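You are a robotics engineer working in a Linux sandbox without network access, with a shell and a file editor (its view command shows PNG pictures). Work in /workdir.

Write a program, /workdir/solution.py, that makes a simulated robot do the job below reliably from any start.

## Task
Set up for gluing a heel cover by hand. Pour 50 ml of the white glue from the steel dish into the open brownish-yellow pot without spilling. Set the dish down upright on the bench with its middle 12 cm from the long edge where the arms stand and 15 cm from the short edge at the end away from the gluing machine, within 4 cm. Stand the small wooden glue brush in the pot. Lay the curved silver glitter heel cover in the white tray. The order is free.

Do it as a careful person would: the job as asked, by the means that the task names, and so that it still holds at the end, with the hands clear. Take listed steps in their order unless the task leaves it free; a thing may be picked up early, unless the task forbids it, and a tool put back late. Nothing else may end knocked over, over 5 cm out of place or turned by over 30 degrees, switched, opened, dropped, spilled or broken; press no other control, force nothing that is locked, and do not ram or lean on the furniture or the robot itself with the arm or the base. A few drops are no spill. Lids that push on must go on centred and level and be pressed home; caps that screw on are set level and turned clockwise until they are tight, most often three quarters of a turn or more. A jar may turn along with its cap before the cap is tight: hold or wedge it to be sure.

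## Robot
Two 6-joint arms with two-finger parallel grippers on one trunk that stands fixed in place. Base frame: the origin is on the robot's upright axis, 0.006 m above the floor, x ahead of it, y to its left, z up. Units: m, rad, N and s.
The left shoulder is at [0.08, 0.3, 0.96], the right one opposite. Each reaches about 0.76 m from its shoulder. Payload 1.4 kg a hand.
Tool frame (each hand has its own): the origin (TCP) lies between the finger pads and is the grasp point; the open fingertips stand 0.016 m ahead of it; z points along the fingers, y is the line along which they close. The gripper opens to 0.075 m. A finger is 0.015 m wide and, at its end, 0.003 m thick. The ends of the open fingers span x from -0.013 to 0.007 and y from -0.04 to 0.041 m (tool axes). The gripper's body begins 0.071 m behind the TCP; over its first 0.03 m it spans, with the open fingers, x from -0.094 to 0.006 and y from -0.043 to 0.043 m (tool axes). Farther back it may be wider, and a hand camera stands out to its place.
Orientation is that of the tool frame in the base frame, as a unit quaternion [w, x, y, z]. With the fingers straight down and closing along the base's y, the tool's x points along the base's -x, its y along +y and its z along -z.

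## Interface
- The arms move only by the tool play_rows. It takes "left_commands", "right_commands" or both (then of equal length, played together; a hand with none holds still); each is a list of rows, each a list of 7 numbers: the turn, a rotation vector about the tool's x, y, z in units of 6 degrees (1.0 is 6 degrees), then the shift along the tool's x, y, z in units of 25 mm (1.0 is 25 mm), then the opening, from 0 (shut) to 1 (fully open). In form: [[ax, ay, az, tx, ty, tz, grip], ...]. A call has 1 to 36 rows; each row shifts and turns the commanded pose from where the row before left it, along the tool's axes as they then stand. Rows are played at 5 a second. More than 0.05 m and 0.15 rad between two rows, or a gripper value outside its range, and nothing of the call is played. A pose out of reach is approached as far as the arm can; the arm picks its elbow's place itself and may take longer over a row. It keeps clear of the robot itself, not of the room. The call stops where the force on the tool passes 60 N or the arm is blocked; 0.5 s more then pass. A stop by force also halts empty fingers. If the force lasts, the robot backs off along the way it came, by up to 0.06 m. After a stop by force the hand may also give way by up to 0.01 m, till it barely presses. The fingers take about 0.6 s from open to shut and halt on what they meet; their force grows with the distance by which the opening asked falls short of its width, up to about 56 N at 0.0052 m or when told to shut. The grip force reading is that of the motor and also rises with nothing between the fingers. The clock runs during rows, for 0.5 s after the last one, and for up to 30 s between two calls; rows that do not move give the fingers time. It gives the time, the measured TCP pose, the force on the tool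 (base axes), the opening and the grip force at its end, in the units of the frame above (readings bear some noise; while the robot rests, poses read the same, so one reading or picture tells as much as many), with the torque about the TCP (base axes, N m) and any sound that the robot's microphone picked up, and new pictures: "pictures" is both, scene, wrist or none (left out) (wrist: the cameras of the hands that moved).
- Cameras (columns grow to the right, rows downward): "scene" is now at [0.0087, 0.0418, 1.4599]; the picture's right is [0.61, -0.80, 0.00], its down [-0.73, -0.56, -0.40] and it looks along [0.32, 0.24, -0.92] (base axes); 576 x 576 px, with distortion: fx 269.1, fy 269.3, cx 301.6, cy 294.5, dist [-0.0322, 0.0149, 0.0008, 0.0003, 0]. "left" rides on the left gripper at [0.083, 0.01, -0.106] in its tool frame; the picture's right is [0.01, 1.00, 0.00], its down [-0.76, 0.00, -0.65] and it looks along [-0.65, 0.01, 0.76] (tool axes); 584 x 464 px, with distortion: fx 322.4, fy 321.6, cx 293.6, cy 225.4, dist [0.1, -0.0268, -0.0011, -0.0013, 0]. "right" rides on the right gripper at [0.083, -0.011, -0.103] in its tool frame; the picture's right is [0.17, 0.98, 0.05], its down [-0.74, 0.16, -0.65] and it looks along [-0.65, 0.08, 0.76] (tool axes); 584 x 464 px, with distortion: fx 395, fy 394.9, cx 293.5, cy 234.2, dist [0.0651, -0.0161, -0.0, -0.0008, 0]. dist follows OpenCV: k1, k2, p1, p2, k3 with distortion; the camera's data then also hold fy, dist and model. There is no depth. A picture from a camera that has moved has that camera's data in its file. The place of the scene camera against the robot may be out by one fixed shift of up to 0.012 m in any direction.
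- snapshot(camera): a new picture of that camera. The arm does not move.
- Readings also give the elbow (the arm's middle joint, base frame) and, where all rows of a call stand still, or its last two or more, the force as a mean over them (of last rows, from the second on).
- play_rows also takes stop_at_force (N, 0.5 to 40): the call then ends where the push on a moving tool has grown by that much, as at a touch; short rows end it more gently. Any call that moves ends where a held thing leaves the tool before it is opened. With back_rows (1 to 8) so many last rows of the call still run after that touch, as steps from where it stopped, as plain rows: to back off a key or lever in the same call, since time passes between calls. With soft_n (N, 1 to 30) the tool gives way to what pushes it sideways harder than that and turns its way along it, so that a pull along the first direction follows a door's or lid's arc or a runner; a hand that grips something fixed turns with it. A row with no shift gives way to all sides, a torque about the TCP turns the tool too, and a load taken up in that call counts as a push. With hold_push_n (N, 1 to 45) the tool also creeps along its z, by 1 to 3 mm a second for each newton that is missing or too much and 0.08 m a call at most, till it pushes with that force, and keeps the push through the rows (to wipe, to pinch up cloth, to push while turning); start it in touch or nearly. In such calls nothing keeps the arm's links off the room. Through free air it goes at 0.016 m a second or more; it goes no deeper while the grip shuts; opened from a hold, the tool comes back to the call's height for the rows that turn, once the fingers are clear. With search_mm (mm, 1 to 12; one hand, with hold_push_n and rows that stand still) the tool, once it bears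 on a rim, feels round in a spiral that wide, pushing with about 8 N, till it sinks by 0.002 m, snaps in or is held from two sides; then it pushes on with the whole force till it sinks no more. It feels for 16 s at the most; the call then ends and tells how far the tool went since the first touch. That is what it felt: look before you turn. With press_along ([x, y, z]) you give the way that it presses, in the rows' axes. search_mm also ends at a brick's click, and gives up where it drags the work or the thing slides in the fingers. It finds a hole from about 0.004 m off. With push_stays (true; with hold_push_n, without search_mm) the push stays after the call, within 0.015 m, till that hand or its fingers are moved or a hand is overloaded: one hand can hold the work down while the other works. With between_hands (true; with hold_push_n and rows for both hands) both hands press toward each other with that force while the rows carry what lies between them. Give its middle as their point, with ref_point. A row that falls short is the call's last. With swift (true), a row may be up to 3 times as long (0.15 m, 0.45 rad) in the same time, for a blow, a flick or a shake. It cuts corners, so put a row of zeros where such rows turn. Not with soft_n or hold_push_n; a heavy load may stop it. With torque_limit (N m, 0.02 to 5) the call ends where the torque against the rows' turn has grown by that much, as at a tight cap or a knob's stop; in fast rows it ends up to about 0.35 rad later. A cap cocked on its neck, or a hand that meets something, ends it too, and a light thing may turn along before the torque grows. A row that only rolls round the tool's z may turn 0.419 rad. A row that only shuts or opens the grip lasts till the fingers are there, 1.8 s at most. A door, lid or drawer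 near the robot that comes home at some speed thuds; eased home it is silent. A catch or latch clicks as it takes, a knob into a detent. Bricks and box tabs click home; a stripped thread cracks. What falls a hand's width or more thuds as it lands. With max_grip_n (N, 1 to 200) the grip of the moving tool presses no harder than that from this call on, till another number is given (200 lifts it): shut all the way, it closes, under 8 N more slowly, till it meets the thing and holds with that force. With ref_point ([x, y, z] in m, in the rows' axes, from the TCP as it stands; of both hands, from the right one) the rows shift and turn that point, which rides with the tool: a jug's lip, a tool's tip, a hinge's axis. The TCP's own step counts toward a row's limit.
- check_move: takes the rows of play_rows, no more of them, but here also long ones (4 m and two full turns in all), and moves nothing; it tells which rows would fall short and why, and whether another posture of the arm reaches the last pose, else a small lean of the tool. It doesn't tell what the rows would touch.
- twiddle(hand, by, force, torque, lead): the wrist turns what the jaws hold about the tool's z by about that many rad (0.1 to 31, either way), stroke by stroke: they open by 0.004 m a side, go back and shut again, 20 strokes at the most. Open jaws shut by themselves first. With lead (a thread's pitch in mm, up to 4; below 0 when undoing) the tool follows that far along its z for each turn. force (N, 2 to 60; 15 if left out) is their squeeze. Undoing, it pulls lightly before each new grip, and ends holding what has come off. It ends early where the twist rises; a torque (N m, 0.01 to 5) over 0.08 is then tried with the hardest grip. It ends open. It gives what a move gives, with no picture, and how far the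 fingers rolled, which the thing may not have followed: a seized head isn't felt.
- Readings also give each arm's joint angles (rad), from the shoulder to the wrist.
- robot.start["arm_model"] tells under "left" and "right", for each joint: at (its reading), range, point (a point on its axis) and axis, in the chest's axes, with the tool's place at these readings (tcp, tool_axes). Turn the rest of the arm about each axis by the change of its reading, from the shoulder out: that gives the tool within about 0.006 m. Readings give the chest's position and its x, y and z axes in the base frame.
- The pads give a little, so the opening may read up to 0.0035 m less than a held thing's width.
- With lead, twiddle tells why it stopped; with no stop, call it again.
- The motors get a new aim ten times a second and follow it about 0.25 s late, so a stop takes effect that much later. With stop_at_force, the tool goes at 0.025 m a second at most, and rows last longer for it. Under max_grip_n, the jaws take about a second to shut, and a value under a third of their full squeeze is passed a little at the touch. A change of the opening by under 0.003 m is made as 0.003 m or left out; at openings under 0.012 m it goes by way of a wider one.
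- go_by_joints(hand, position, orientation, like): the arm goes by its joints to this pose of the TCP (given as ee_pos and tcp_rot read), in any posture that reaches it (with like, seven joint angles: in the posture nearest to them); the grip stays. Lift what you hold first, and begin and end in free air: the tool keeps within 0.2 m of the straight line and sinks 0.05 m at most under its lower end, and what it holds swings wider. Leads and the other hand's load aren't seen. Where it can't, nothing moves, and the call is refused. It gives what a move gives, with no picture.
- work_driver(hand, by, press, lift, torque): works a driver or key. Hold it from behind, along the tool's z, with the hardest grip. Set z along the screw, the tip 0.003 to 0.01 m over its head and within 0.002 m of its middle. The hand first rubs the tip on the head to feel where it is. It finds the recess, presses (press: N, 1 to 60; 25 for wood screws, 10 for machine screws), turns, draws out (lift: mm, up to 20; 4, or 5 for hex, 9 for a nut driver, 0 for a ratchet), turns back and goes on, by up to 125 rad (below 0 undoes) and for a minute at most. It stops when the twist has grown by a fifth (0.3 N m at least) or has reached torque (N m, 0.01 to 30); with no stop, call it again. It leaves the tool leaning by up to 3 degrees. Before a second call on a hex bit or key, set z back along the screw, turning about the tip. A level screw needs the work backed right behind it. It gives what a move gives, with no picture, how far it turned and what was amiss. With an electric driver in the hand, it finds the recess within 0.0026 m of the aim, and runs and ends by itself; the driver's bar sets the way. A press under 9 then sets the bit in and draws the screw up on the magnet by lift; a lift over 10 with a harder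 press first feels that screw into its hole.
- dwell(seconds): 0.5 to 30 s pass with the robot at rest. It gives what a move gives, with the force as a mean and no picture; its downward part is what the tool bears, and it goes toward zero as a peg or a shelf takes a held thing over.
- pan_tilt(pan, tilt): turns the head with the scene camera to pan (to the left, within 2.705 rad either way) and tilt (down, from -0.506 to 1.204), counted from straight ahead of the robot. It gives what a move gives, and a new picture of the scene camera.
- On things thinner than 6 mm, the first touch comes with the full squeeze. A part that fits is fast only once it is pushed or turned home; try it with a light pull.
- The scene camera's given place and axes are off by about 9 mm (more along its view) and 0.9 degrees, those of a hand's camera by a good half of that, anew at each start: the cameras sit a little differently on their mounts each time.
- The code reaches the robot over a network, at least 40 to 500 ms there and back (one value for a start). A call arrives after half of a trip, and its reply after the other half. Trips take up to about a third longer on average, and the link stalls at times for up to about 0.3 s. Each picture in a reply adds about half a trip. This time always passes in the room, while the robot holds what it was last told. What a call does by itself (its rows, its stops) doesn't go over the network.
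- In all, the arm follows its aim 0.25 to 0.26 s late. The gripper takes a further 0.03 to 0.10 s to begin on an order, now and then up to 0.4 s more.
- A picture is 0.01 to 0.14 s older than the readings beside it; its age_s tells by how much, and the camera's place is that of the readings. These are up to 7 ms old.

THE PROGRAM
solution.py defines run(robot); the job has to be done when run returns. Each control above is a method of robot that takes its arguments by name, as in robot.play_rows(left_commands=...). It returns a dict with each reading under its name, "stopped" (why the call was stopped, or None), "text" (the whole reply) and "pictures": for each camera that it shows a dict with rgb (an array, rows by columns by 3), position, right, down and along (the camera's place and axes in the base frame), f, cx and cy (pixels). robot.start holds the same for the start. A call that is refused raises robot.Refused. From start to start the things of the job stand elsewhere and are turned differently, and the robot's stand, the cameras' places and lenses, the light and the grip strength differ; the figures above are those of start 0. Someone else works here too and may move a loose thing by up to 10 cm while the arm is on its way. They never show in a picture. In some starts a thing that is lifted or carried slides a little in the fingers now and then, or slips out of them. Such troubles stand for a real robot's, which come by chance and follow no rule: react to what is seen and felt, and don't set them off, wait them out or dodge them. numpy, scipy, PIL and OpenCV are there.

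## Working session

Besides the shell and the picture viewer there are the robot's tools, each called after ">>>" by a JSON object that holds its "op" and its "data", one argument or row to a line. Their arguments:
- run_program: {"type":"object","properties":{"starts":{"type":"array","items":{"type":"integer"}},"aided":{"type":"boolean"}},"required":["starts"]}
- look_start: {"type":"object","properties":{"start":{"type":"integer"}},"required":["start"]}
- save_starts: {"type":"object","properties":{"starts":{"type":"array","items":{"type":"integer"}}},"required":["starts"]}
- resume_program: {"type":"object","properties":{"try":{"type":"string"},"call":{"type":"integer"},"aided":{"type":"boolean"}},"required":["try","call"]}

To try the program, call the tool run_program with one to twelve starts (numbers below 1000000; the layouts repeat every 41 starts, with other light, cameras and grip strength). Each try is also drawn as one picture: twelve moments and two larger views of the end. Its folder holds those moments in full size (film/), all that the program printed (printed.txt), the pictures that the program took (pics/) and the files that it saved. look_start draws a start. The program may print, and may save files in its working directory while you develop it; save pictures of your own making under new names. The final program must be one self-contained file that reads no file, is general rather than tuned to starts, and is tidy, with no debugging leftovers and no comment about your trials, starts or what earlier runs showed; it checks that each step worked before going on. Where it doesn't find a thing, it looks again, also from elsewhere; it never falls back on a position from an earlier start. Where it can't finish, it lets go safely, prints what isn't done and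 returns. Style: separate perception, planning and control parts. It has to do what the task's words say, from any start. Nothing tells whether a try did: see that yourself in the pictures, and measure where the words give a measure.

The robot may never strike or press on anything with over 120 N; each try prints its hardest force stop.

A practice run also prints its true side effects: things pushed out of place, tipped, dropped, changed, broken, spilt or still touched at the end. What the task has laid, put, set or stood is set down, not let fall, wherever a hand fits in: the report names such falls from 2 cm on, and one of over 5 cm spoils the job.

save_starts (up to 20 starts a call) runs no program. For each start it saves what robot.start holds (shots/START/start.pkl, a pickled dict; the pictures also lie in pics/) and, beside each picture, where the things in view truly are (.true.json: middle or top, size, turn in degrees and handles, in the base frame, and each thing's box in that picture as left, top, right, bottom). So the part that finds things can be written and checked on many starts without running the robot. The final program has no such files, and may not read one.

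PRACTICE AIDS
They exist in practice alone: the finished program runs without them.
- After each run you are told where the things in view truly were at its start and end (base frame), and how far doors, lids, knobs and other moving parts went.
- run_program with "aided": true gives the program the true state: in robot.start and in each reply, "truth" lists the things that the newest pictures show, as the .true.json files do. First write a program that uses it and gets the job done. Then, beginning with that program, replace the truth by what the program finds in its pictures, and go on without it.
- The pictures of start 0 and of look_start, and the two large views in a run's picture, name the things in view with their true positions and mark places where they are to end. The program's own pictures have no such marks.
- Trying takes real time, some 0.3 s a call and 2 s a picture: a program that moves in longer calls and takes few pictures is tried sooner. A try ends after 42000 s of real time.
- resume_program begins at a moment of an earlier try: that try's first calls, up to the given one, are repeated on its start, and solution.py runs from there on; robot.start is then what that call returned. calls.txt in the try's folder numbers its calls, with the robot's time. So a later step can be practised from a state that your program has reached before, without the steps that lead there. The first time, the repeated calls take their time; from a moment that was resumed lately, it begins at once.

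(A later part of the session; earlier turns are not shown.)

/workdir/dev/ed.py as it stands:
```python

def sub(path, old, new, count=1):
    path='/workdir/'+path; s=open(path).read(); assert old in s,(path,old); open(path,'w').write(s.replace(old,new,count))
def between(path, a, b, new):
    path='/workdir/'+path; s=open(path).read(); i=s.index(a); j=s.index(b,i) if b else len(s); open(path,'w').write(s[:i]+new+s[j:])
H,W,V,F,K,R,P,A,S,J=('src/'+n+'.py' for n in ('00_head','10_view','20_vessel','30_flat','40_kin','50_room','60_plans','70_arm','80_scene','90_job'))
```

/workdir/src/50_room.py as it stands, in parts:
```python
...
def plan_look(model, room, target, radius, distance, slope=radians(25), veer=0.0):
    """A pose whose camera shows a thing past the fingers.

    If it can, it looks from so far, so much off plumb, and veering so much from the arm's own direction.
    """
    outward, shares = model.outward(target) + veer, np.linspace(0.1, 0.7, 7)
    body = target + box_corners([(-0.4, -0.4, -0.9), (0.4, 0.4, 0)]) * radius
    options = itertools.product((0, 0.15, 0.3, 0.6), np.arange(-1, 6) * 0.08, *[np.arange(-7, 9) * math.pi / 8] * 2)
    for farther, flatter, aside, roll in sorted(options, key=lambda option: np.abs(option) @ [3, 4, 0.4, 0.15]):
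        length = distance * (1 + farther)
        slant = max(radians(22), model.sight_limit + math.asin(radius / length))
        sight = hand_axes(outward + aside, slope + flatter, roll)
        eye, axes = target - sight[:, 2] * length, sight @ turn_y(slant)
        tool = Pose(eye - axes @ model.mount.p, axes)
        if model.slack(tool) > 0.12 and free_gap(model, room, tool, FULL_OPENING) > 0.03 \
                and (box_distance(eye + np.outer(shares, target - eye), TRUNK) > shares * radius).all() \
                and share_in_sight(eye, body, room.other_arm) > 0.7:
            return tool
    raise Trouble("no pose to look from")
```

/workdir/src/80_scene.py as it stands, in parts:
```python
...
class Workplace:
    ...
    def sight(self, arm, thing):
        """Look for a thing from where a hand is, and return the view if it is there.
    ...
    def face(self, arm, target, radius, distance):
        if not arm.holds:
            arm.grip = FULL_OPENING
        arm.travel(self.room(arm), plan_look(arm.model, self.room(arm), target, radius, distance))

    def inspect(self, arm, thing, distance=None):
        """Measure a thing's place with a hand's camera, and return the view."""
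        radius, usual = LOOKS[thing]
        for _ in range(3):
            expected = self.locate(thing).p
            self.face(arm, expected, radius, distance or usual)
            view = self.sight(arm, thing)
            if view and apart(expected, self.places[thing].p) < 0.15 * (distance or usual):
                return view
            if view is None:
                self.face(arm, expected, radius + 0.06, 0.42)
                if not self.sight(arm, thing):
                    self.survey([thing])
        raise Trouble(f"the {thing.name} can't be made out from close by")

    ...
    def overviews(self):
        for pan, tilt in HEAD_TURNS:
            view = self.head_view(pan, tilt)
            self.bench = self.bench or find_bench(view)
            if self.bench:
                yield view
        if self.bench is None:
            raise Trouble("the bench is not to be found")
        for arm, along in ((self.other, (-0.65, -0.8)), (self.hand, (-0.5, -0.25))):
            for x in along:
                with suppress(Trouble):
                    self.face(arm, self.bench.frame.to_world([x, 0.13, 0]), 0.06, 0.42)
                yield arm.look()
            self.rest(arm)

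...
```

```bash
cd /workdir/dev && python - <<'E'
from ed import *
sub(R,'''    options = itertools.product((0, 0.15, 0.3, 0.6), np.arange(-1, 6) * 0.08, *[np.arange(-7, 9) * math.pi / 8] * 2)
    for farther, flatter, aside, roll in sorted(options, key=lambda option: np.abs(option) @ [3, 4, 0.4, 0.15]):
''','''    turns = np.arange(-7, 9) * math.pi / 8
    options = np.array(list(itertools.product((0, 0.15, 0.3, 0.6, -0.15, -0.3), np.arange(-1, 6) * 0.08, turns, turns)))
    costs = abs(options) @ [3, 4, 0.4, 0.15] + (options[:, 0] < 0)
    for farther, flatter, aside, roll in options[np.argsort(costs, kind="stable")]:
''')
sub(S,'''                self.face(arm, expected, radius + 0.06, 0.42)
                if not self.sight(arm, thing):''','''                with suppress(Trouble):
                    self.face(arm, expected, radius + 0.06, 0.42)
                if not self.sight(arm, thing):''')
E
cd ..; cat src/20_vessel.py; cat dev/t_tilt.py
```

```text
# ---- the dish and the pot ---------------------------------------------------
RIM, MOUTH, SIDE, GLUE = range(4)      # kinds of edge; the mouth is the rim's inner one


class Vessel:
    """An open, tapered, round vessel: the middle of its rim, its axis and its glue level."""

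    def __init__(self, shape, scale, centre, axis=UP, level=None):
        self.shape, self.scale = shape, scale
        self.centre, self.axis = np.array(centre, float), unit(axis)
        self.level = level          # the glue's depth under the rim, at scale 1

    @property
    def p(self):
        return self.centre

    @property
    def foot(self):
        return self.centre - self.axis * self.height

    @property
    def radius(self):
        return self.shape.top * self.scale

    @property
    def height(self):
        return self.shape.height * self.scale

    @property
    def flare(self):
        return (self.shape.top - self.shape.foot) / self.shape.height

    @property
    def frame(self):
        return Pose(self.centre, turn_onto(UP, self.axis))

    def but(self, **changes):
        other = copy.copy(self)
        other.__dict__.update(changes)
        return other

    def shifted(self, by):
        return self.but(centre=self.centre + by)

    def carried(self, pose):
        return self.but(centre=pose.to_world(self.centre), axis=pose.R @ self.axis)

    def rescaled(self, scale, eye):
        """The vessel of another size that looks the same from the eye."""
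        return self.but(scale=scale, centre=eye + (self.centre - eye) * scale / self.scale)

    def wall(self, angle, depth, inset=0.0):
        """Points on the wall, by their angle round the axis and depth under the rim."""
        angle, depth = np.broadcast_arrays(angle, depth)
        radius = self.shape.top - inset - self.flare * depth
        local = np.stack([radius * np.cos(angle), radius * np.sin(angle), -depth], -1)
        return self.frame.to_world(local * self.scale)

    def hull(self, margin=0.0, count=16):
        angle = np.linspace(0, 2 * np.pi, count, endpoint=False)
        depth = np.array([-margin, self.shape.height / 2, self.shape.height + margin])
        return self.wall(angle[:, None], depth, -margin).reshape(-1, 3)

    def _under(self, surface):
        """ml under a surface, given as its height over the rim along one diameter."""
        inner = self.shape.top - self.shape.wall
        x, y = np.meshgrid(*[np.linspace(-inner, inner, 121)] * 2)
        floor = np.maximum(-self.shape.depth, (np.hypot(x, y) - inner) / self.flare)
        return np.maximum(surface(x / inner) - floor, 0).mean() * (2 * inner * 121 / 120) ** 2 \
            * self.scale ** 3 * 1e6

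    def content(self):
        """ml of glue in it."""
        return self._under(lambda x: -self.level)

    def capacity(self, tilt, head=0.0):
        """ml that stay in it at a tilt, if the glue stands `head` over the lip."""
        inner = self.shape.top - self.shape.wall
        return self._under(lambda x: (x - 1) * inner * math.tan(tilt) + head / math.cos(tilt))

    def edges(self, eye):
        """The edges seen from the eye: rows of kind, angle, depth and the way that the edge runs."""
        eye = self.frame.to_local(eye) / self.scale
        top, height = self.shape.top, self.shape.height
        angle = np.linspace(0, 2 * np.pi, 120, endpoint=False)
        out = np.c_[np.cos(angle), np.sin(angle)]
        facing = out @ eye[:2] - top - self.flare * eye[2]      # > 0 where the outside shows
        rows = [(RIM, a, 0, 0.01, 0) for a in (angle[facing < 0] if self.shape is POT else angle)]
        if self.shape is POT:
            rows += [(MOUTH, a, 0, 0.01, 0) for a in angle]
        if self.shape is POT and facing.max() > 0:
            rows += [(SIDE, a, height, 0.01, 0) for a in angle[facing > 0]]
            spread = math.acos((top + self.flare * eye[2]) / np.linalg.norm(eye[:2]))
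            rows += [(SIDE, bearing(eye) + s * spread, d, 0, -s * 0.0004)
                     for s in (-1, 1) for d in np.linspace(0.05, 0.95, 18) * height]
        if self.level is not None and eye[2] > 0:
            shore = out * (top - self.shape.wall - self.flare * self.level)
            through = shore + (eye[:2] - shore) * self.level / (eye[2] + self.level)
            clear = np.linalg.norm(through, axis=1) < top - 0.004
            rows += [(GLUE, a, 0, 0.01, 0) for a in angle[clear]]
        return np.array(rows)

    def trace(self, view, edges):
        """Pixels and outward normals of edges."""
        kind, angle, depth, by_angle, by_depth = edges.T
        angle, depth = np.r_[angle, angle + by_angle], np.r_[depth, depth + by_depth]
        depth = np.where(np.tile(kind == GLUE, 2), self.level or 0.0, depth)
        inset = np.tile(np.isin(kind, (MOUTH, GLUE)), 2) * self.shape.wall
        here, ahead = np.split(view.project(self.wall(angle, depth, inset)), 2)
        along = unit(ahead - here)
        return here, np.c_[-along[:, 1], along[:, 0]]


class VesselFinder:
    """Fits a vessel's outline to the edges in a view."""

    def __init__(self, view):
        self.view = view
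        self.tone = tones(blur(view.rgb, 0.6))
        self.colour = blur(view.rgb, 0.6) / 255

    def contrast(self, vessel, kind, pixels, normals, step):
        """How much the picture looks like each edge there, from 0 to 1."""
        inner = sample(self.colour, pixels - normals * step)
        outer = sample(self.colour, pixels + normals * step)
        change = inner - outer
        if vessel.shape is POT:
            rim = (change[..., 0] * 0.7 - change[..., 2]) * 2.5
        else:
            rim = np.linalg.norm(change, axis=-1) * 0.5 + abs(change[..., 0] - change[..., 2])
        mouth = np.maximum(-change[..., 0], change[..., 2])       # before shade, or before glue
        value = np.maximum(np.select([kind == GLUE, kind == MOUTH], [change.mean(-1), mouth], rim), 0)
        return value / (value + 0.05) * self.view.shows(pixels)

    def search(self, guess, reach, sizes=7):
        """Slide and size the outline in the picture to where it fits best."""
        view, eye = self.view, self.view.pose.p
        distance = np.linalg.norm(guess.centre - eye)
        edges = guess.edges(eye)[::3]
        pixels, normals = guess.trace(view, edges)
        middle = view.project(guess.centre)
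        span = reach / distance * view.lens[0, 0]
        step = max(1.5, span / 22)
        shifts = np.array(list(itertools.product(np.arange(-span, span + step, step), repeat=2)))
        best = (-1, None, None)
        for size in (np.arange(sizes) - sizes // 2) / 3 * min(0.09, reach / distance) + 1:
            moved = middle + (pixels - middle) * size + shifts[:, None]
            score = self.contrast(guess, edges[:, 0], moved, normals, step + 0.5).mean(1)
            score *= 0.5 + self.filled(guess, middle, size, shifts)
            if score.max() > best[0]:
                best = (score.max(), shifts[score.argmax()], size)
        return guess.but(centre=eye + view.rays(middle + best[1])[0] * distance / best[2])

    def filled(self, guess, middle, size, shifts):
        """The share of the outline's inside that has the vessel's colour."""
        inside = guess.wall(np.linspace(0, 2 * np.pi, 12, endpoint=False), 0.0, guess.shape.top * 0.45)
        pixels = middle + (self.view.project(inside) - middle) * size + shifts[:, None]
        tone = sample(self.tone, pixels) - np.median(self.tone[self.view.hidden == 0], axis=0)
        if guess.shape is POT:
            return (tone[..., 2] < -0.4).mean(1)
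        return ((tone[..., 0] > -0.1) & (tone[..., 2] > -0.15)).mean(1)

    def support(self, vessel):
        """The share of a vessel's unhidden edges that show about where they should."""
        vessel = self.search(vessel, 0.005, sizes=1)
        edges = vessel.edges(self.view.pose.p)
        pixels, normals = vessel.trace(self.view, edges)
        clear = self.contrast(vessel, edges[:, 0], pixels, normals, 2.0) > 0.5
        return (clear.sum() + 5) / (self.view.shows(pixels).sum() + 5)

    def find(self, guess, reach=0.03):
        """The vessel near a guess, or None."""
        if not self.view.shows(self.view.project(guess.hull())).any():
            return None
        vessel = self.search(guess, reach)
        if reach > 0.012:
            vessel = self.search(vessel, 0.008)
        size = vessel.radius / np.linalg.norm(vessel.centre - self.view.pose.p) * self.view.lens[0, 0]
        for width in np.minimum((6, 5, 4, 3, 2, 2), max(size * 0.1, 2)):
            edges = vessel.edges(self.view.pose.p)
            pixels, normals = vessel.trace(self.view, edges)
            shown = self.view.shows(pixels)
            offsets = np.arange(-width, width + 0.01, 0.125)
            strength = self.contrast(vessel, edges[:, 0], pixels + offsets[:, None, None] * normals,
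                                     normals, 1.2)
            peak = (strength * (1 - 0.15 * (offsets[:, None] / 6) ** 2)).argmax(0)
            good = shown & (strength.max(0) > 0.2) & (abs(offsets[peak]) < width - 0.2)
            if good.sum() < 30:
                return None
            seen = pixels + offsets[peak, None] * normals
            vessel, miss = self.settle(vessel, guess, edges[good], seen[good], normals[good])
        vessel.support = (miss < 1.0).sum() / max(shown.sum(), 0.6 * len(edges))
        vessel.shore = (miss < 1.0)[edges[good, 0] == GLUE].sum() / 120
        return vessel if vessel.support > 0.5 else None

    def settle(self, vessel, guess, edges, seen, normals):
        """The least-squares fit of a vessel to edge pixels, and how far it misses each."""
        axes = vessel.frame.R[:, :2]

        def changed(x):
            level = None if vessel.level is None else vessel.level + x[5] * 1e-3
            return vessel.but(centre=vessel.centre + x[:3] * 1e-3,
                              axis=unit(vessel.axis + axes @ x[3:5] * 0.01), level=level)

        def misses(x):
            return ((changed(x).trace(self.view, edges)[0] - seen) * normals).sum(1)

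        def residuals(x):
            miss = misses(x)
            return np.r_[miss / (1 + (miss / 0.7) ** 2) ** 0.375,
                         (changed(x).axis - guess.axis) / radians(6), x[5] * 0.02]

        x = least_squares(residuals, np.zeros(6), method="lm", max_nfev=100, xtol=1e-3).x
        return changed(x), abs(misses(x))

    def opening(self, vessel):
        """The tones seen through a vessel's opening, on a grid over its rim."""
        x, y = np.meshgrid(*[np.linspace(-1, 1, 48)] * 2)
        points = vessel.frame.to_world(np.stack([x, y, 0 * x], -1) * vessel.radius)
        return blur(sample(self.tone, self.view.project(points)), 1.0), np.hypot(x, y) < 0.88

    def find_level(self, vessel):
        """The depth at which the glue's edge shows best on the wall."""
        levels = np.arange(0.3, 1.0, 0.01) * vessel.shape.depth
        scores = []
        for level in levels:
            trial = vessel.but(level=level)
            edges = trial.edges(self.view.pose.p)
            edges = edges[edges[:, 0] == GLUE]
            if len(edges) < 8:
                scores.append(0)
                continue
            pixels, normals = trial.trace(self.view, edges)
            scores.append(self.contrast(trial, edges[:, 0], pixels, normals, 1.5).sum() / (len(edges) + 20))
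        return levels[np.argmax(scores)]

    def find_filled(self, guess, reach=0.03):
        """As `find`, for a vessel whose glue level is not known."""
        found = []
        for level in {guess.level, None}:
            vessel = self.find(guess.but(level=level), reach)
            if vessel is not None:
                found.append(self.find(vessel.but(level=self.find_level(vessel)), 0.003))
        found = [v for v in found if v is not None and v.shore > 0.12]
        return max(found, key=lambda v: v.support, default=None)

    def find_again(self, known):
        """An upright vessel near its known place; its level is read anew if the view is steep enough."""
        sight = unit(self.view.pose.p - known.p)
        if sight[2] > 0.6:
            return self.find(known) if known.level is None else self.find_filled(known)
        # In a flat view the outline depends much on the camera's height and roll.
        found = self.find_best(known.shifted(UP * rise).but(axis=turn(sight * FLAT * roll) @ UP)
                               for rise in (0, -0.014, 0.014) for roll in (0, -0.07, 0.07))
        return found and found.but(level=known.level)

    def find_best(self, guesses, reach=0.03):
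        """As `find`, from several guesses."""
        found = []
        for guess in guesses:
            vessel = self.find(guess, reach)
            if vessel and np.linalg.norm(vessel.p - guess.p) < 1.5 * reach:
                found.append(vessel)
                if vessel.support > 0.85:
                    break
        return max(found, key=lambda v: v.support, default=None)

    def find_afar(self, guess, reach):
        """As `find`, if the vessel's distance is in doubt too."""
        sight = unit(guess.p - self.view.pose.p)
        return self.find_best((guess.shifted(sight * reach * share) for share in (0, -0.4, 0.4)), reach)

    def find_held(self, dish, pinch, across):
        """A dish whose wall is pinched at a point, as it has slid and turned about it."""
        sight = self.view.pose.p - dish.p
        along = unit(np.cross(dish.axis, across))
        axes = np.c_[np.cross(along, across), along, across]
        edges = np.array([(MOUTH, angle, 0, 0.01, 0) for angle in np.arange(60) * math.pi / 30])
        # Seen edge on, the far side of the rim would only count the near side again.
        near = (dish.wall(edges[:, 1], 0.0) - dish.p) @ sight > dish.radius ** 2
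        weight = np.where(near, 1.0, np.clip(unit(sight) @ dish.axis * 5 - 0.4, 0, 1))

        def moved(x):
            spin = turn(axes[:, 1:] @ x[3:] * 0.02)
            return dish.but(centre=pinch + spin @ (dish.p - pinch) + axes @ x[:3] * 1e-3, axis=spin @ dish.axis)

        def misfit(x, step):
            contrast = self.contrast(dish, np.full(60, RIM), *moved(x).trace(self.view, edges), step)
            return np.square(x) @ [5e-5, 2e-4, 8e-4, 1e-3, 5e-4] - (weight * contrast).mean()

        def refined(x):
            for step in (5, 2):
                x = minimize(misfit, x, (step,), method="Nelder-Mead",
                             options=dict(initial_simplex=x + np.eye(6, 5) * step / 2, xatol=0.2, fatol=0.003)).x
            return x

        inward = np.sign((pinch - dish.p) @ across)
        trials = [np.array([slide, -swing, 0.4 * swing * inward, 0, pivot])
                  for slide, swing, pivot in itertools.product(range(-6, 25, 2), (0, 5, 10), range(-8, 9, 2))]
        trials = [np.zeros(5)] + sorted(trials, key=lambda x: misfit(x, 6))[:4]
        best = min(map(refined, trials), key=lambda x: misfit(x, 2))
        return moved(best) if misfit(best, 3) < misfit(np.zeros(5), 3) - 0.05 else dish


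from v_prof import *
import re
fs=lib.find_shore; C=[]; M=[]
def spy(*a): C.append(fs(*a)); return C[-1]
lib.find_shore=spy
m0=Chart.match
def m1(*a,**k): M.append(m0(*a,**k)); return M[-1]
Chart.match=m1
for r in sys.argv[1:]:
    out=[]
    for _,i,v,d,f in gather([r]):
        C.clear(); t=read_tilt(v,f.but(axis=d.axis))
        out.append(f'{np.degrees(angle_between(d.axis,UP)):.1f}/{t and np.degrees(t-angle_between(d.axis,UP)).round(1)}({max(C)[0]*1000:.0f} {M[-1].size:.2f} {M[-1].score:.2f})')
    lev=None
    for l in open(f'/workdir/runs/{r}/trace.txt'):
        if 'note dish' in l: lev=float(re.search(r'lev ([\d.]+)',l)[1])
        if 'poured stock' in l and int(l[1:4])>i: break
    d=d.but(level=lev/1e3); print(r[1:],*out[-6:],'-> lev',np.degrees(tilt_keeping(d,d.content())-angle_between(d.axis,UP)).round(1),f'ml {d.content():.1f} gauge {t and d.capacity(t,GLUE_HEAD):.1f}')
```

```bash
cd /workdir && cat src/30_flat.py; cat dev/v_prof.py | head -12
```

```text
# ---- things that lie flat ---------------------------------------------------
def mirrored(half, flip):
    """A closed outline from one half of it."""
    half = np.array(half, float) * 1e-3
    return tuple(map(tuple, np.vstack([half, half[::-1] * flip, half[:1]])))


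def paleness(tone):
    return np.maximum(tone @ np.float32([0.3, -1.0, 1.0]), -0.05)


def yellowness(tone):
    return np.maximum(tone @ np.float32([0.3, 0.0, -1.0]), -0.05)


# Outlines run anticlockwise (mm).  The brush's head is toward +x, the cover's back toward +y.
Pattern = namedtuple("Pattern", "name outline height feature least")
COVER = Pattern("heel cover", mirrored(
    [(0, -14.5), (20, -16.5), (40, -22), (73, -30), (79, -19), (80, -8), (60, 2), (40, 9), (20, 13),
     (0, 14.5)], [-1, 1]), 0.001, paleness, 0.55)
BRUSH = Pattern("brush", mirrored(
    [(-57.5, -3), (-30, -4.8), (0, -4.6), (13, -3.8), (14, -7.5), (31, -7.5), (57.5, -9.5)],
    [1, -1]), BRUSH_RADIUS, yellowness, 0.5)
TRAY = Pattern("tray", mirrored(
    [(-85, -38), (-82, -46), (-73, -50), (73, -50), (82, -46), (85, -38)], [1, -1]), TRAY_SIZE[2], paleness, 0.5)

Sighting = namedtuple("Sighting", "pose size score")


def along_outline(outline, spacing):
    """Evenly spaced points of an outline and its inward normals there."""
    run = np.r_[0, np.cumsum(np.linalg.norm(np.diff(outline, axis=0), axis=1))]
    marks = np.linspace(0, run[-1], int(run[-1] / spacing) + 2)
    points = np.c_[np.interp(marks, run, outline[:, 0]), np.interp(marks, run, outline[:, 1])]
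    return (points[1:] + points[:-1]) / 2, unit(np.diff(points, axis=0)) @ [[0, 1], [-1, 0]]


class Chart:
    """A view redrawn from above, as if all that it shows lay in one level plane."""

    def __init__(self, view, frame, xs, ys, cell):
        self.frame, self.cell, self.corner = frame, cell, np.array([xs[0], ys[0]])
        self.x, self.y = np.meshgrid(np.arange(*xs, cell), np.arange(*ys, cell))
        self.points = frame.to_world(np.stack([self.x, self.y, 0 * self.x], -1))
        pixels = view.project(self.points)
        self.shown = view.shows(pixels)
        self.tone = tones(sample(blur(view.rgb, 0.6), pixels))

    def slopes(self, feature, soft=0.15):
        """The feature's gradient, with all clear edges of about unit length."""
        smooth = blur(feature, 1.0)
        slope = np.stack([cv2.Sobel(smooth, -1, 1, 0), cv2.Sobel(smooth, -1, 0, 1)], -1)
        weight = morph(self.shown, cv2.MORPH_ERODE, 1) / (np.linalg.norm(slope, axis=-1) + soft)
        return (slope * weight[..., None]).astype(np.float32)

    def match(self, outline, slopes, angles, allowed, ample=0.7):
        """Where an outline, higher inside than outside, best follows the slopes.

        Its score suffers if less than an ample share of it shows.
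        """
        points, normals = along_outline(outline, self.cell)
        half = int(np.linalg.norm(points, axis=1).max() / self.cell) + 1
        best = (-1.0,)
        for angle in angles:
            spin = turn_z(angle)[:2, :2].T
            columns, rows = (np.round(points @ spin / self.cell).astype(int) + half).T
            kernel = np.zeros((2 * half + 1, 2 * half + 1, 2), np.float32)
            np.add.at(kernel, (rows, columns), normals @ spin)
            score = allowed * sum(cv2.filter2D(slopes[..., i], -1, kernel[..., i],
                                               borderType=cv2.BORDER_CONSTANT) for i in range(2))
            at = score.argmax()
            best = max(best, (score.flat[at], self.x.flat[at], self.y.flat[at], angle))

        def cells(x):
            return (points @ turn_z(x[2])[:2, :2].T * x[3] + x[:2] - self.corner) / self.cell

        def agreement(x):
            return (sample(slopes, cells(x)) * (normals @ turn_z(x[2])[:2, :2].T)).sum(1).mean()

        start = np.r_[best[1:], 1.0]
        steps = np.vstack([np.zeros(4), np.diag([self.cell, self.cell, 0.03, 0.03])])
        x = minimize(lambda x: 4 * (x[3] - 1) ** 2 - agreement(x), start, method="Nelder-Mead",
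                     options=dict(initial_simplex=start + steps, xatol=2e-4, fatol=1e-3)).x
        shown = sample(self.shown.astype(np.float32), cells(x)).mean()
        return Sighting(self.frame @ Pose(np.r_[x[:2], 0], turn_z(x[2])), x[3],
                        agreement(x) / max(shown, ample))


class Bench(namedtuple("Bench", "frame scale")):
    """The bench top.  Its frame is at the front corner away from the machine, y to the back."""

    @property
    def z(self):
        return self.frame.p[2]

    @property
    def strip(self):
        return STRIP_WIDTH * self.scale

    @property
    def goal(self):
        return self.frame.to_world([-GOAL_FROM_END, GOAL_FROM_FRONT, 0])

    def chart(self, view, height, near=None, reach=0.0):
        """A chart of the bare strip, or of a part of it, with tones taken against the wood's."""
        middle = self.frame.to_world([-0.5, 0.15, 0]) if near is None else near
        cell = np.clip(0.7 * np.linalg.norm(middle - view.pose.p) / view.lens[0, 0], 0.0015, 0.0025)
        x, y, _ = self.frame.to_local(middle)
        wide, deep = (0.6, 0.28) if near is None else (reach, reach)
        chart = Chart(view, self.frame.raised(height), (x - wide, x + wide), (y - deep, y + deep), cell)
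        bare = chart.tone[chart.shown & (chart.y > 0) & (chart.y < self.strip) & (chart.x < 0)]
        if len(bare) < 500:
            return None
        warmth = bare[:, 1] - bare[:, 2]
        chart.tone -= np.median(bare[warmth >= np.percentile(warmth, 25)], axis=0)
        return chart


def find_flat(view, bench, pattern, known=None):
    """The pose of a flat thing on the bench, anywhere or not far from a known pose, or None."""
    chart = bench.chart(view, pattern.height * bench.scale, known and known.p, 0.22)
    if chart is None:
        return None
    chart.shown &= (chart.y > -0.06) & (chart.x < -0.005)
    outline, slopes = np.multiply(pattern.outline, bench.scale), chart.slopes(pattern.feature(chart.tone))
    yaw = bearing(bench.frame.R.T @ known.R[:, 0]) if known else 0.0
    half = 90 if pattern is TRAY else 180
    likely = (chart.y > -0.015) * (chart.x < -0.04) * np.where(chart.y < bench.strip - 0.02, 1.0, 0.5)
    found = chart.match(outline, slopes, yaw + np.radians(np.arange(-half, half, 5)), likely,
                        ample=0.45 if pattern is TRAY else 0.7)     # the trunk may hide half of the tray
    least = pattern.least
    if known:
        same = chart.match(outline, slopes, yaw + np.radians([-5, 0, 5]),
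                           np.linalg.norm((chart.points - known.p) * FLAT, axis=-1) < 0.02, ample=0.4)
        if same.score >= found.score:
            found, least = same, 0.8 * least
    pose = found.pose if found.score > least else None
    return pattern is COVER and found.score < 0.7 and find_creased(chart, bench, yaw) or pose


def find_creased(chart, bench, yaw):
    """The pose of a cover that doesn't lie flat, from the two ends of its pale patch, or None."""
    pale = morph(chart.shown & (blur(paleness(chart.tone), 1.0) > 0.3), cv2.MORPH_CLOSE, 2)
    for patch in blobs(pale, 0.0015 / chart.cell ** 2):
        points = np.c_[chart.x[patch], chart.y[patch], np.zeros(patch.sum())]
        middle = points.mean(0)
        _, spread, axes = np.linalg.svd(points - middle, full_matrices=False)
        along = (points - middle) @ axes[0] * np.sign(axes[0] @ heading(yaw))
        ends = [points[abs(along - at) < 0.008] for at in (-0.032, 0.032)]
        if len(points) * chart.cell ** 2 < 0.0065 and 0 < middle[1] < bench.strip and spread[0] > 1.35 * spread[1] \
                and min(map(len, ends)) > 10:
            first, last = (end.mean(0) for end in ends)
            return chart.frame @ Pose((first + last) / 2, turn_z(bearing(last - first)))
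    return None


def cover_share(view, tray, scale):
    """The share of the tray's smooth floor that shows the cover's edges and glitter."""
    span = np.outer(TRAY_SIZE[:2] / 2 - 0.018, [-scale, scale])
    chart = Chart(view, tray.raised((0.012 - TRAY_SIZE[2]) * scale), *span, 0.001)
    sight = chart.points[..., None, :] + (view.pose.p - chart.points)[..., None, :] * np.linspace(0.1, 0.7, 13)[:, None]
    clear = box_distance(sight, TRUNK).min(-1) > 0.012
    detail = np.linalg.norm(blur(chart.tone, 1.0) - blur(chart.tone, 2.5), axis=-1)[chart.shown & clear]
    return (detail > 0.018).mean() if len(detail) else 0.0


def changed_share(before, after):
    """The share of a vessel's opening that looks unlike it did, narrow fringes aside."""
    change, inside = after[0] - before[0], before[1]
    change -= np.median(change[inside], axis=0)
    return morph(inside & (np.linalg.norm(change, axis=-1) > 0.25), cv2.MORPH_OPEN, 1).sum() / inside.sum()


def find_edge(chart, axis, around, span, reach=0.03):
    """How clearly and where, near a guess, the colour changes along a whole straight line of the chart."""
    tone, shown = (a if axis == 0 else a.swapaxes(0, 1) for a in (chart.tone, chart.shown))
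    across, along = (chart.x[0], chart.y[:, 0]) if axis == 0 else (chart.y[:, 0], chart.x[0])
    rows = (along > span[0]) & (along < span[1])
    smooth = cv2.blur(tone[rows], (1, 9)) * np.float32([0.5, 2, 2])
    step = np.linalg.norm(smooth[:, 4:] - smooth[:, :-4], axis=-1)
    step *= shown[rows, 4:] & shown[rows, :-4]
    strength = (step / (step + 0.15)).mean(0) * np.exp(-((across[2:-2] - around) / reach) ** 2)
    peak = slice(max(strength.argmax() - 2, 0), strength.argmax() + 3)
    return strength.max(), np.average(across[2:-2][peak], weights=strength[peak] ** 4 + 1e-12)


def find_shore(view, floor):
    """How clearly and where, along the x axis of a dish's floor, bluish steel gives way to glue."""
    chart = Chart(view, floor, (-0.027, 0.031), (-0.018, 0.018), 0.0005)
    blue = cv2.blur(chart.tone[..., 2], (5, 9))
    step = np.median(blue[:, :-8] - blue[:, 8:], axis=0)
    peak = slice(max(step.argmax() - 4, 0), step.argmax() + 5)
    return step.max(), np.average(chart.x[0, 4:-4][peak], weights=step[peak] ** 4 + 1e-18)


def read_tilt(view, dish):
    """The tilt of a pouring dish, from where the glue's shore crosses its floor, or None."""
    down = unit(np.cross(np.cross(UP, dish.axis), dish.axis))
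    floor = Pose(dish.p - dish.axis * DISH.depth * dish.scale, np.c_[down, np.cross(dish.axis, down), dish.axis])
    chart = Chart(view, floor, (-0.055, 0.055), (-0.055, 0.055), 0.0008)
    bare = np.array([heading(a)[:2] for a in np.radians(np.arange(90, 271, 10))]) * DISH.foot * dish.scale
    found = chart.match(bare, chart.slopes(chart.tone[..., 0], 0.5), [0], np.hypot(chart.x, chart.y) < 0.012)
    clear, at = max(find_shore(view, Pose(found.pose.p, floor.R @ turn_z(skew))) for skew in np.arange(-4, 5) * 0.05)
    if found.score < 0.45 or clear < 0.008:
        return None
    return math.atan2(DISH.depth, DISH.top - DISH.wall - 0.7 * GLUE_HEAD - at / found.size / dish.scale)


def find_bench(view):
    """The bench, from the corner of its white mat and its own edges, or None."""
    chart = Chart(view, Pose(UP * BENCH_HEIGHT, np.eye(3)), (0.1, 1.5), (-0.8, 0.7), 0.005)
    usual, bright = np.percentile(chart.tone[chart.shown, 0], [40, 97])
    white = np.clip(((chart.tone[..., 0] - usual) / (bright - usual) - 0.3) * 2, 0, 1) * chart.shown
    middle = np.array([-0.2, 0.1])
    corner = np.array([(-0.6, 0.0), (0.0, 0.0), (0.0, 0.45)]) - middle
    mat = chart.match(corner, chart.slopes(white, 0.8), np.radians(np.arange(-135, 0, 1.5)),
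                      blur(white, 12) > 0.15)
    if mat.score < 0.3:
        return None
    frame = mat.pose @ Pose(np.r_[-middle * mat.size - [0, STRIP_WIDTH], 0], np.eye(3))
    chart = Chart(view, frame, (-0.65, 0.1), (-0.1, 0.36), 0.002)
    front, back = (find_edge(chart, 1, y, (-0.6, -0.02))[1] for y in (0.0, STRIP_WIDTH))
    corner = frame.to_world([find_edge(chart, 0, 0.005, (0.02, 0.24))[1], front, 0])
    # A larger bench is also higher, so the strip's apparent width gives both.
    eye = view.pose.p[2]
    size = (back - front) / STRIP_WIDTH / (eye - BENCH_HEIGHT)
    scale = size * eye / (1 + size * BENCH_HEIGHT)
    return Bench(Pose(view.at_height(corner, BENCH_HEIGHT * scale), frame.R), scale)


def find_vessel(view, bench, shape, near=None, reach=0.12):
    """A vessel that stands on the bench, found by its colour and then its outline, or None."""
    chart = bench.chart(view, shape.height * bench.scale * 0.6, near, reach + 0.05)
    if chart is None:
        return None
    if shape is POT:
        like = np.clip(-chart.tone[..., 2] / 0.8, 0, 1) * (chart.tone[..., 0] < 0.15) * chart.shown
    else:
        like = np.clip(paleness(chart.tone) / 0.25, 0, 1) * chart.shown
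    inner, outer = (cv2.filter2D(like, -1, kernel / kernel.sum())
                    for kernel in (disc(shape.top * 0.95 / chart.cell), disc(shape.top * 1.5 / chart.cell)))
    score = (inner - outer) * ((chart.y > 0) & (chart.y < bench.strip + 0.05) & (chart.x < 0))
    finder, found = VesselFinder(view), []
    while score.max() > 0.1 and len(found) < 5:
        spot = chart.points.reshape(-1, 3)[score.argmax()]
        score[np.linalg.norm(chart.points - spot, axis=-1) < 0.06] = 0
        guess = Vessel(shape, bench.scale, spot + UP * shape.height * bench.scale * 0.4,
                       level=0.022 if shape is DISH else None)
        vessel = finder.find_filled(guess, 0.025) if shape is DISH else finder.find(guess, 0.025)
        if vessel and abs(vessel.centre[2] - guess.centre[2]) > 0.12 * (view.pose.p[2] - bench.z):
            vessel = None
        if vessel and vessel.support > 0.85:
            return vessel
        found.append(vessel)
    return max((v for v in found if v and v.support > 0.68), key=lambda v: v.support, default=None)


from lib import *
import lib, os
def gather(runs):
    out=[]
    for r in runs:
        p=f'/workdir/tmp/g_{r}.pkl'
        if not os.path.exists(p):
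            L=load(r); T=open(f'/workdir/runs/{r}/trace.txt').read().split('\n'); rows=[]
            for i in [int(l[1:4]) for l in T if 'aim off' in l and 'tilt [0.' not in l]:
                o=L[i][1]; v=logview(o); d=ves(o['in_hand']).carried(Pose(*o['tools']['right'])).but(level=None)
                f=VesselFinder(v).find_afar(d,.04)
                if f: rows.append((r,i,{k:o[k] for k in ('pictures','pose','hidden','balls','places')},dict(d.__dict__,shape='dish'),dict(f.__dict__,shape='dish')))
```

```bash
cd /workdir/dev && sed -i "s/gauge {t and d.capacity(t,GLUE_HEAD):.1f}/gauge {d.capacity(t,GLUE_HEAD) if t else 0:.1f}/" t_tilt.py && ls ../runs | tr '\n' ' ' && (for r in $(ls ../runs | grep -E '^0(18|19|20|22)'); do OMP_NUM_THREADS=1 timeout 100 python t_tilt.py $r 2>&1 | tail -1; done)
```

```text
003_start28 004_start28 005_start0 005_start21 005_start9 006_start28 007_start1 007_start26 008_start2 008_start5 009_start0 009_start22 009_start6 010_start22 011_start22 012_start22 013_start0 013_start6 014_start12 014_start25 014_start3 014_start7 015_start3 016_start10 016_start19 016_start25 016_start44 017_start29 018_start16 018_start29 018_start44 018_start7 019_start16 019_start29 019_start44 019_start7 020_start21 020_start22 020_start23 020_start28 020_start30 020_start36 020_start37 020_start5 021_start28 022_start1 022_start14 022_start26 022_start32 022_start35 022_start64 022_start69 022_start78 18_start16 23.8/None(6 1.04 0.49) 33.4/-0.0(13 1.03 0.65) 38.4/0.6(16 1.00 0.64) 43.0/0.0(20 1.00 0.68) 47.1/-0.3(14 0.99 0.68) -> lev 0.5 ml 30.2 gauge 31.7
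NameError: name 'd' is not defined. Did you mean: 'id'?
18_start44 25.2/3.4(27 1.02 0.51) 34.6/1.4(38 0.98 0.68) 39.7/2.1(28 0.97 0.72) 44.6/3.6(27 1.05 0.68) 45.5/3.0(29 0.98 0.72) -> lev 2.7 ml 29.3 gauge 28.7
18_start7 27.4/1.5(18 1.01 0.56) 39.8/-3.7(67 0.99 0.70) 46.4/-5.4(52 1.00 0.63) 48.3/-2.5(43 0.98 0.62) 53.1/-2.4(24 0.97 0.61) -> lev -1.9 ml 25.1 gauge 26.0
19_start16 24.1/9.2(42 0.97 0.58) 33.3/8.9(38 0.98 0.65) 37.7/7.3(23 1.00 0.66) 40.7/7.1(25 1.00 0.70) 41.4/7.7(19 1.00 0.70) 43.0/9.3(22 1.00 0.69) -> lev 8.5 ml 23.6 gauge 22.3
19_start29 24.0/5.2(15 1.08 0.57) 34.0/5.5(25 0.97 0.59) 36.2/4.8(28 0.98 0.61) 39.5/4.4(17 0.97 0.55) 40.8/4.0(15 0.98 0.53) 41.9/4.1(18 0.97 0.48) -> lev 5.0 ml 30.4 gauge 32.1
19_start44 24.3/4.4(19 1.04 0.52) 33.3/1.9(17 0.99 0.62) 37.2/1.9(18 0.98 0.66) 40.3/1.7(19 0.98 0.70) 42.6/2.0(19 0.98 0.71) 43.6/1.7(25 0.98 0.72) -> lev 1.7 ml 35.1 gauge 35.0
19_start7 27.1/8.7(30 0.96 0.63) 37.1/7.7(22 0.99 0.67) 42.9/6.7(30 1.00 0.68) 45.1/6.3(18 1.00 0.65) 45.1/6.3(19 1.00 0.68) 46.3/7.1(22 0.99 0.68) -> lev 8.0 ml 20.7 gauge 22.1
20_start21 18.6/None(4 0.93 0.54) 31.3/0.7(27 1.03 0.61) 35.4/0.8(42 1.00 0.66) 38.3/1.0(38 0.98 0.71) 39.8/1.2(32 0.98 0.72) 41.2/2.0(29 0.98 0.74) -> lev 1.1 ml 41.1 gauge 38.9
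20_start22 19.3/None(4 1.03 0.67) 32.4/None(20 1.01 0.42) 37.4/None(7 0.98 0.38) 41.3/None(7 1.00 0.39) 43.4/None(11 1.00 0.36) 44.9/None(12 0.99 0.38) -> lev -0.1 ml 35.5 gauge 0.0
20_start23 22.2/None(5 1.03 0.50) 36.8/-1.0(17 1.00 0.61) 42.9/-0.8(11 0.99 0.66) 47.4/-1.7(20 0.99 0.64) 50.5/-1.4(17 0.98 0.64) 52.3/-1.0(17 0.99 0.64) -> lev 0.6 ml 23.2 gauge 25.8
20_start28 20.4/38.7(15 1.03 0.65) 33.9/-0.6(33 0.98 0.58) 39.8/-0.3(30 0.98 0.69) 44.0/-1.9(39 1.00 0.56) 48.0/-3.5(35 1.00 0.52) 51.0/None(35 1.00 0.40) -> lev -1.3 ml 24.2 gauge 0.0
20_start30 20.8/None(4 0.95 0.55) 34.7/-0.3(26 1.01 0.66) 39.8/0.6(28 1.00 0.62) 43.1/-0.8(27 1.02 0.67) 45.9/-6.6(28 0.99 0.68) 49.1/0.6(30 1.00 0.68) -> lev 0.9 ml 26.3 gauge 26.9
20_start36 21.1/None(8 1.01 0.52) 34.4/0.5(19 1.01 0.58) 39.7/0.1(21 0.99 0.62) 43.8/1.3(19 0.99 0.65) 45.3/-0.1(23 0.99 0.66) 46.9/0.1(18 0.99 0.66) -> lev 0.2 ml 32.5 gauge 32.5
20_start37 22.3/None(6 1.02 0.61) 37.5/1.2(14 1.00 0.56) 42.3/0.8(20 0.99 0.61) 47.0/-0.2(13 1.00 0.56) 49.6/-0.5(10 0.99 0.49) 52.2/None(8 1.00 0.41) -> lev -0.4 ml 24.7 gauge 0.0
20_start5 20.9/None(2 1.09 0.54) 35.0/0.6(56 0.97 0.62) 40.1/0.9(49 0.97 0.65) 44.2/0.8(27 0.97 0.62) 46.7/-0.2(38 0.98 0.62) 49.6/0.5(40 0.98 0.56) -> lev 0.0 ml 24.9 gauge 24.2
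22_start1 18.5/None(1 1.03 0.63) 32.2/None(1 1.02 0.48) 38.1/None(1 0.97 0.60) 41.8/None(1 0.97 0.58) 44.0/None(1 0.97 0.58) 45.6/None(5 0.99 0.58) -> lev 1.5 ml 29.0 gauge 0.0
22_start14 22.7/None(7 1.03 0.65) 36.8/None(6 0.99 0.55) 42.1/None(7 0.99 0.55) 46.7/None(6 1.00 0.54) 49.1/None(7 0.99 0.54) 50.6/-6.3(9 1.00 0.50) -> lev 0.3 ml 25.8 gauge 38.9
22_start26 21.3/None(3 1.05 0.61) 35.4/1.2(20 0.98 0.56) 39.4/-0.4(24 0.98 0.58) 44.1/0.9(24 0.97 0.53) 45.6/1.5(28 0.96 0.50) 46.5/-0.6(35 1.03 0.48) -> lev 2.5 ml 29.7 gauge 36.1
22_start32 18.4/None(6 1.04 0.43) 31.4/-0.5(13 1.05 0.53) 37.0/-0.3(18 0.99 0.56) 40.5/-1.5(17 0.99 0.58) 43.4/-2.2(22 0.98 0.57) 45.7/-2.5(22 1.00 0.56) -> lev -1.7 ml 35.2 gauge 37.0
22_start35 20.5/None(1 1.03 0.59) 34.8/None(8 0.99 0.57) 39.9/None(7 0.97 0.61) 44.0/None(6 0.98 0.60) 46.8/-0.5(8 0.99 0.56) 48.4/None(30 1.00 0.43) -> lev 1.6 ml 25.4 gauge 0.0
22_start64 18.6/None(5 1.05 0.66) 32.2/0.1(13 1.00 0.56) 36.7/-4.5(11 0.97 0.60) 41.8/-2.1(12 0.98 0.60) 43.8/-3.2(15 0.97 0.58) 45.9/-1.2(14 0.97 0.59) -> lev 0.1 ml 34.7 gauge 37.7
22_start69 18.6/None(4 1.04 0.67) 31.4/None(3 0.99 0.33) 36.0/None(4 0.99 0.36) 39.7/None(4 0.99 0.35) 41.4/None(9 0.96 0.34) 42.7/None(7 0.95 0.36) -> lev 1.8 ml 35.4 gauge 0.0
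22_start78 19.9/None(4 1.06 0.66) 34.2/-1.7(13 1.01 0.56) 39.9/-8.4(8 0.98 0.56) 44.8/None(8 0.98 0.55) 47.4/-5.2(10 0.98 0.55) 49.5/-5.2(9 0.99 0.49) -> lev -1.8 ml 32.1 gauge 39.5
```

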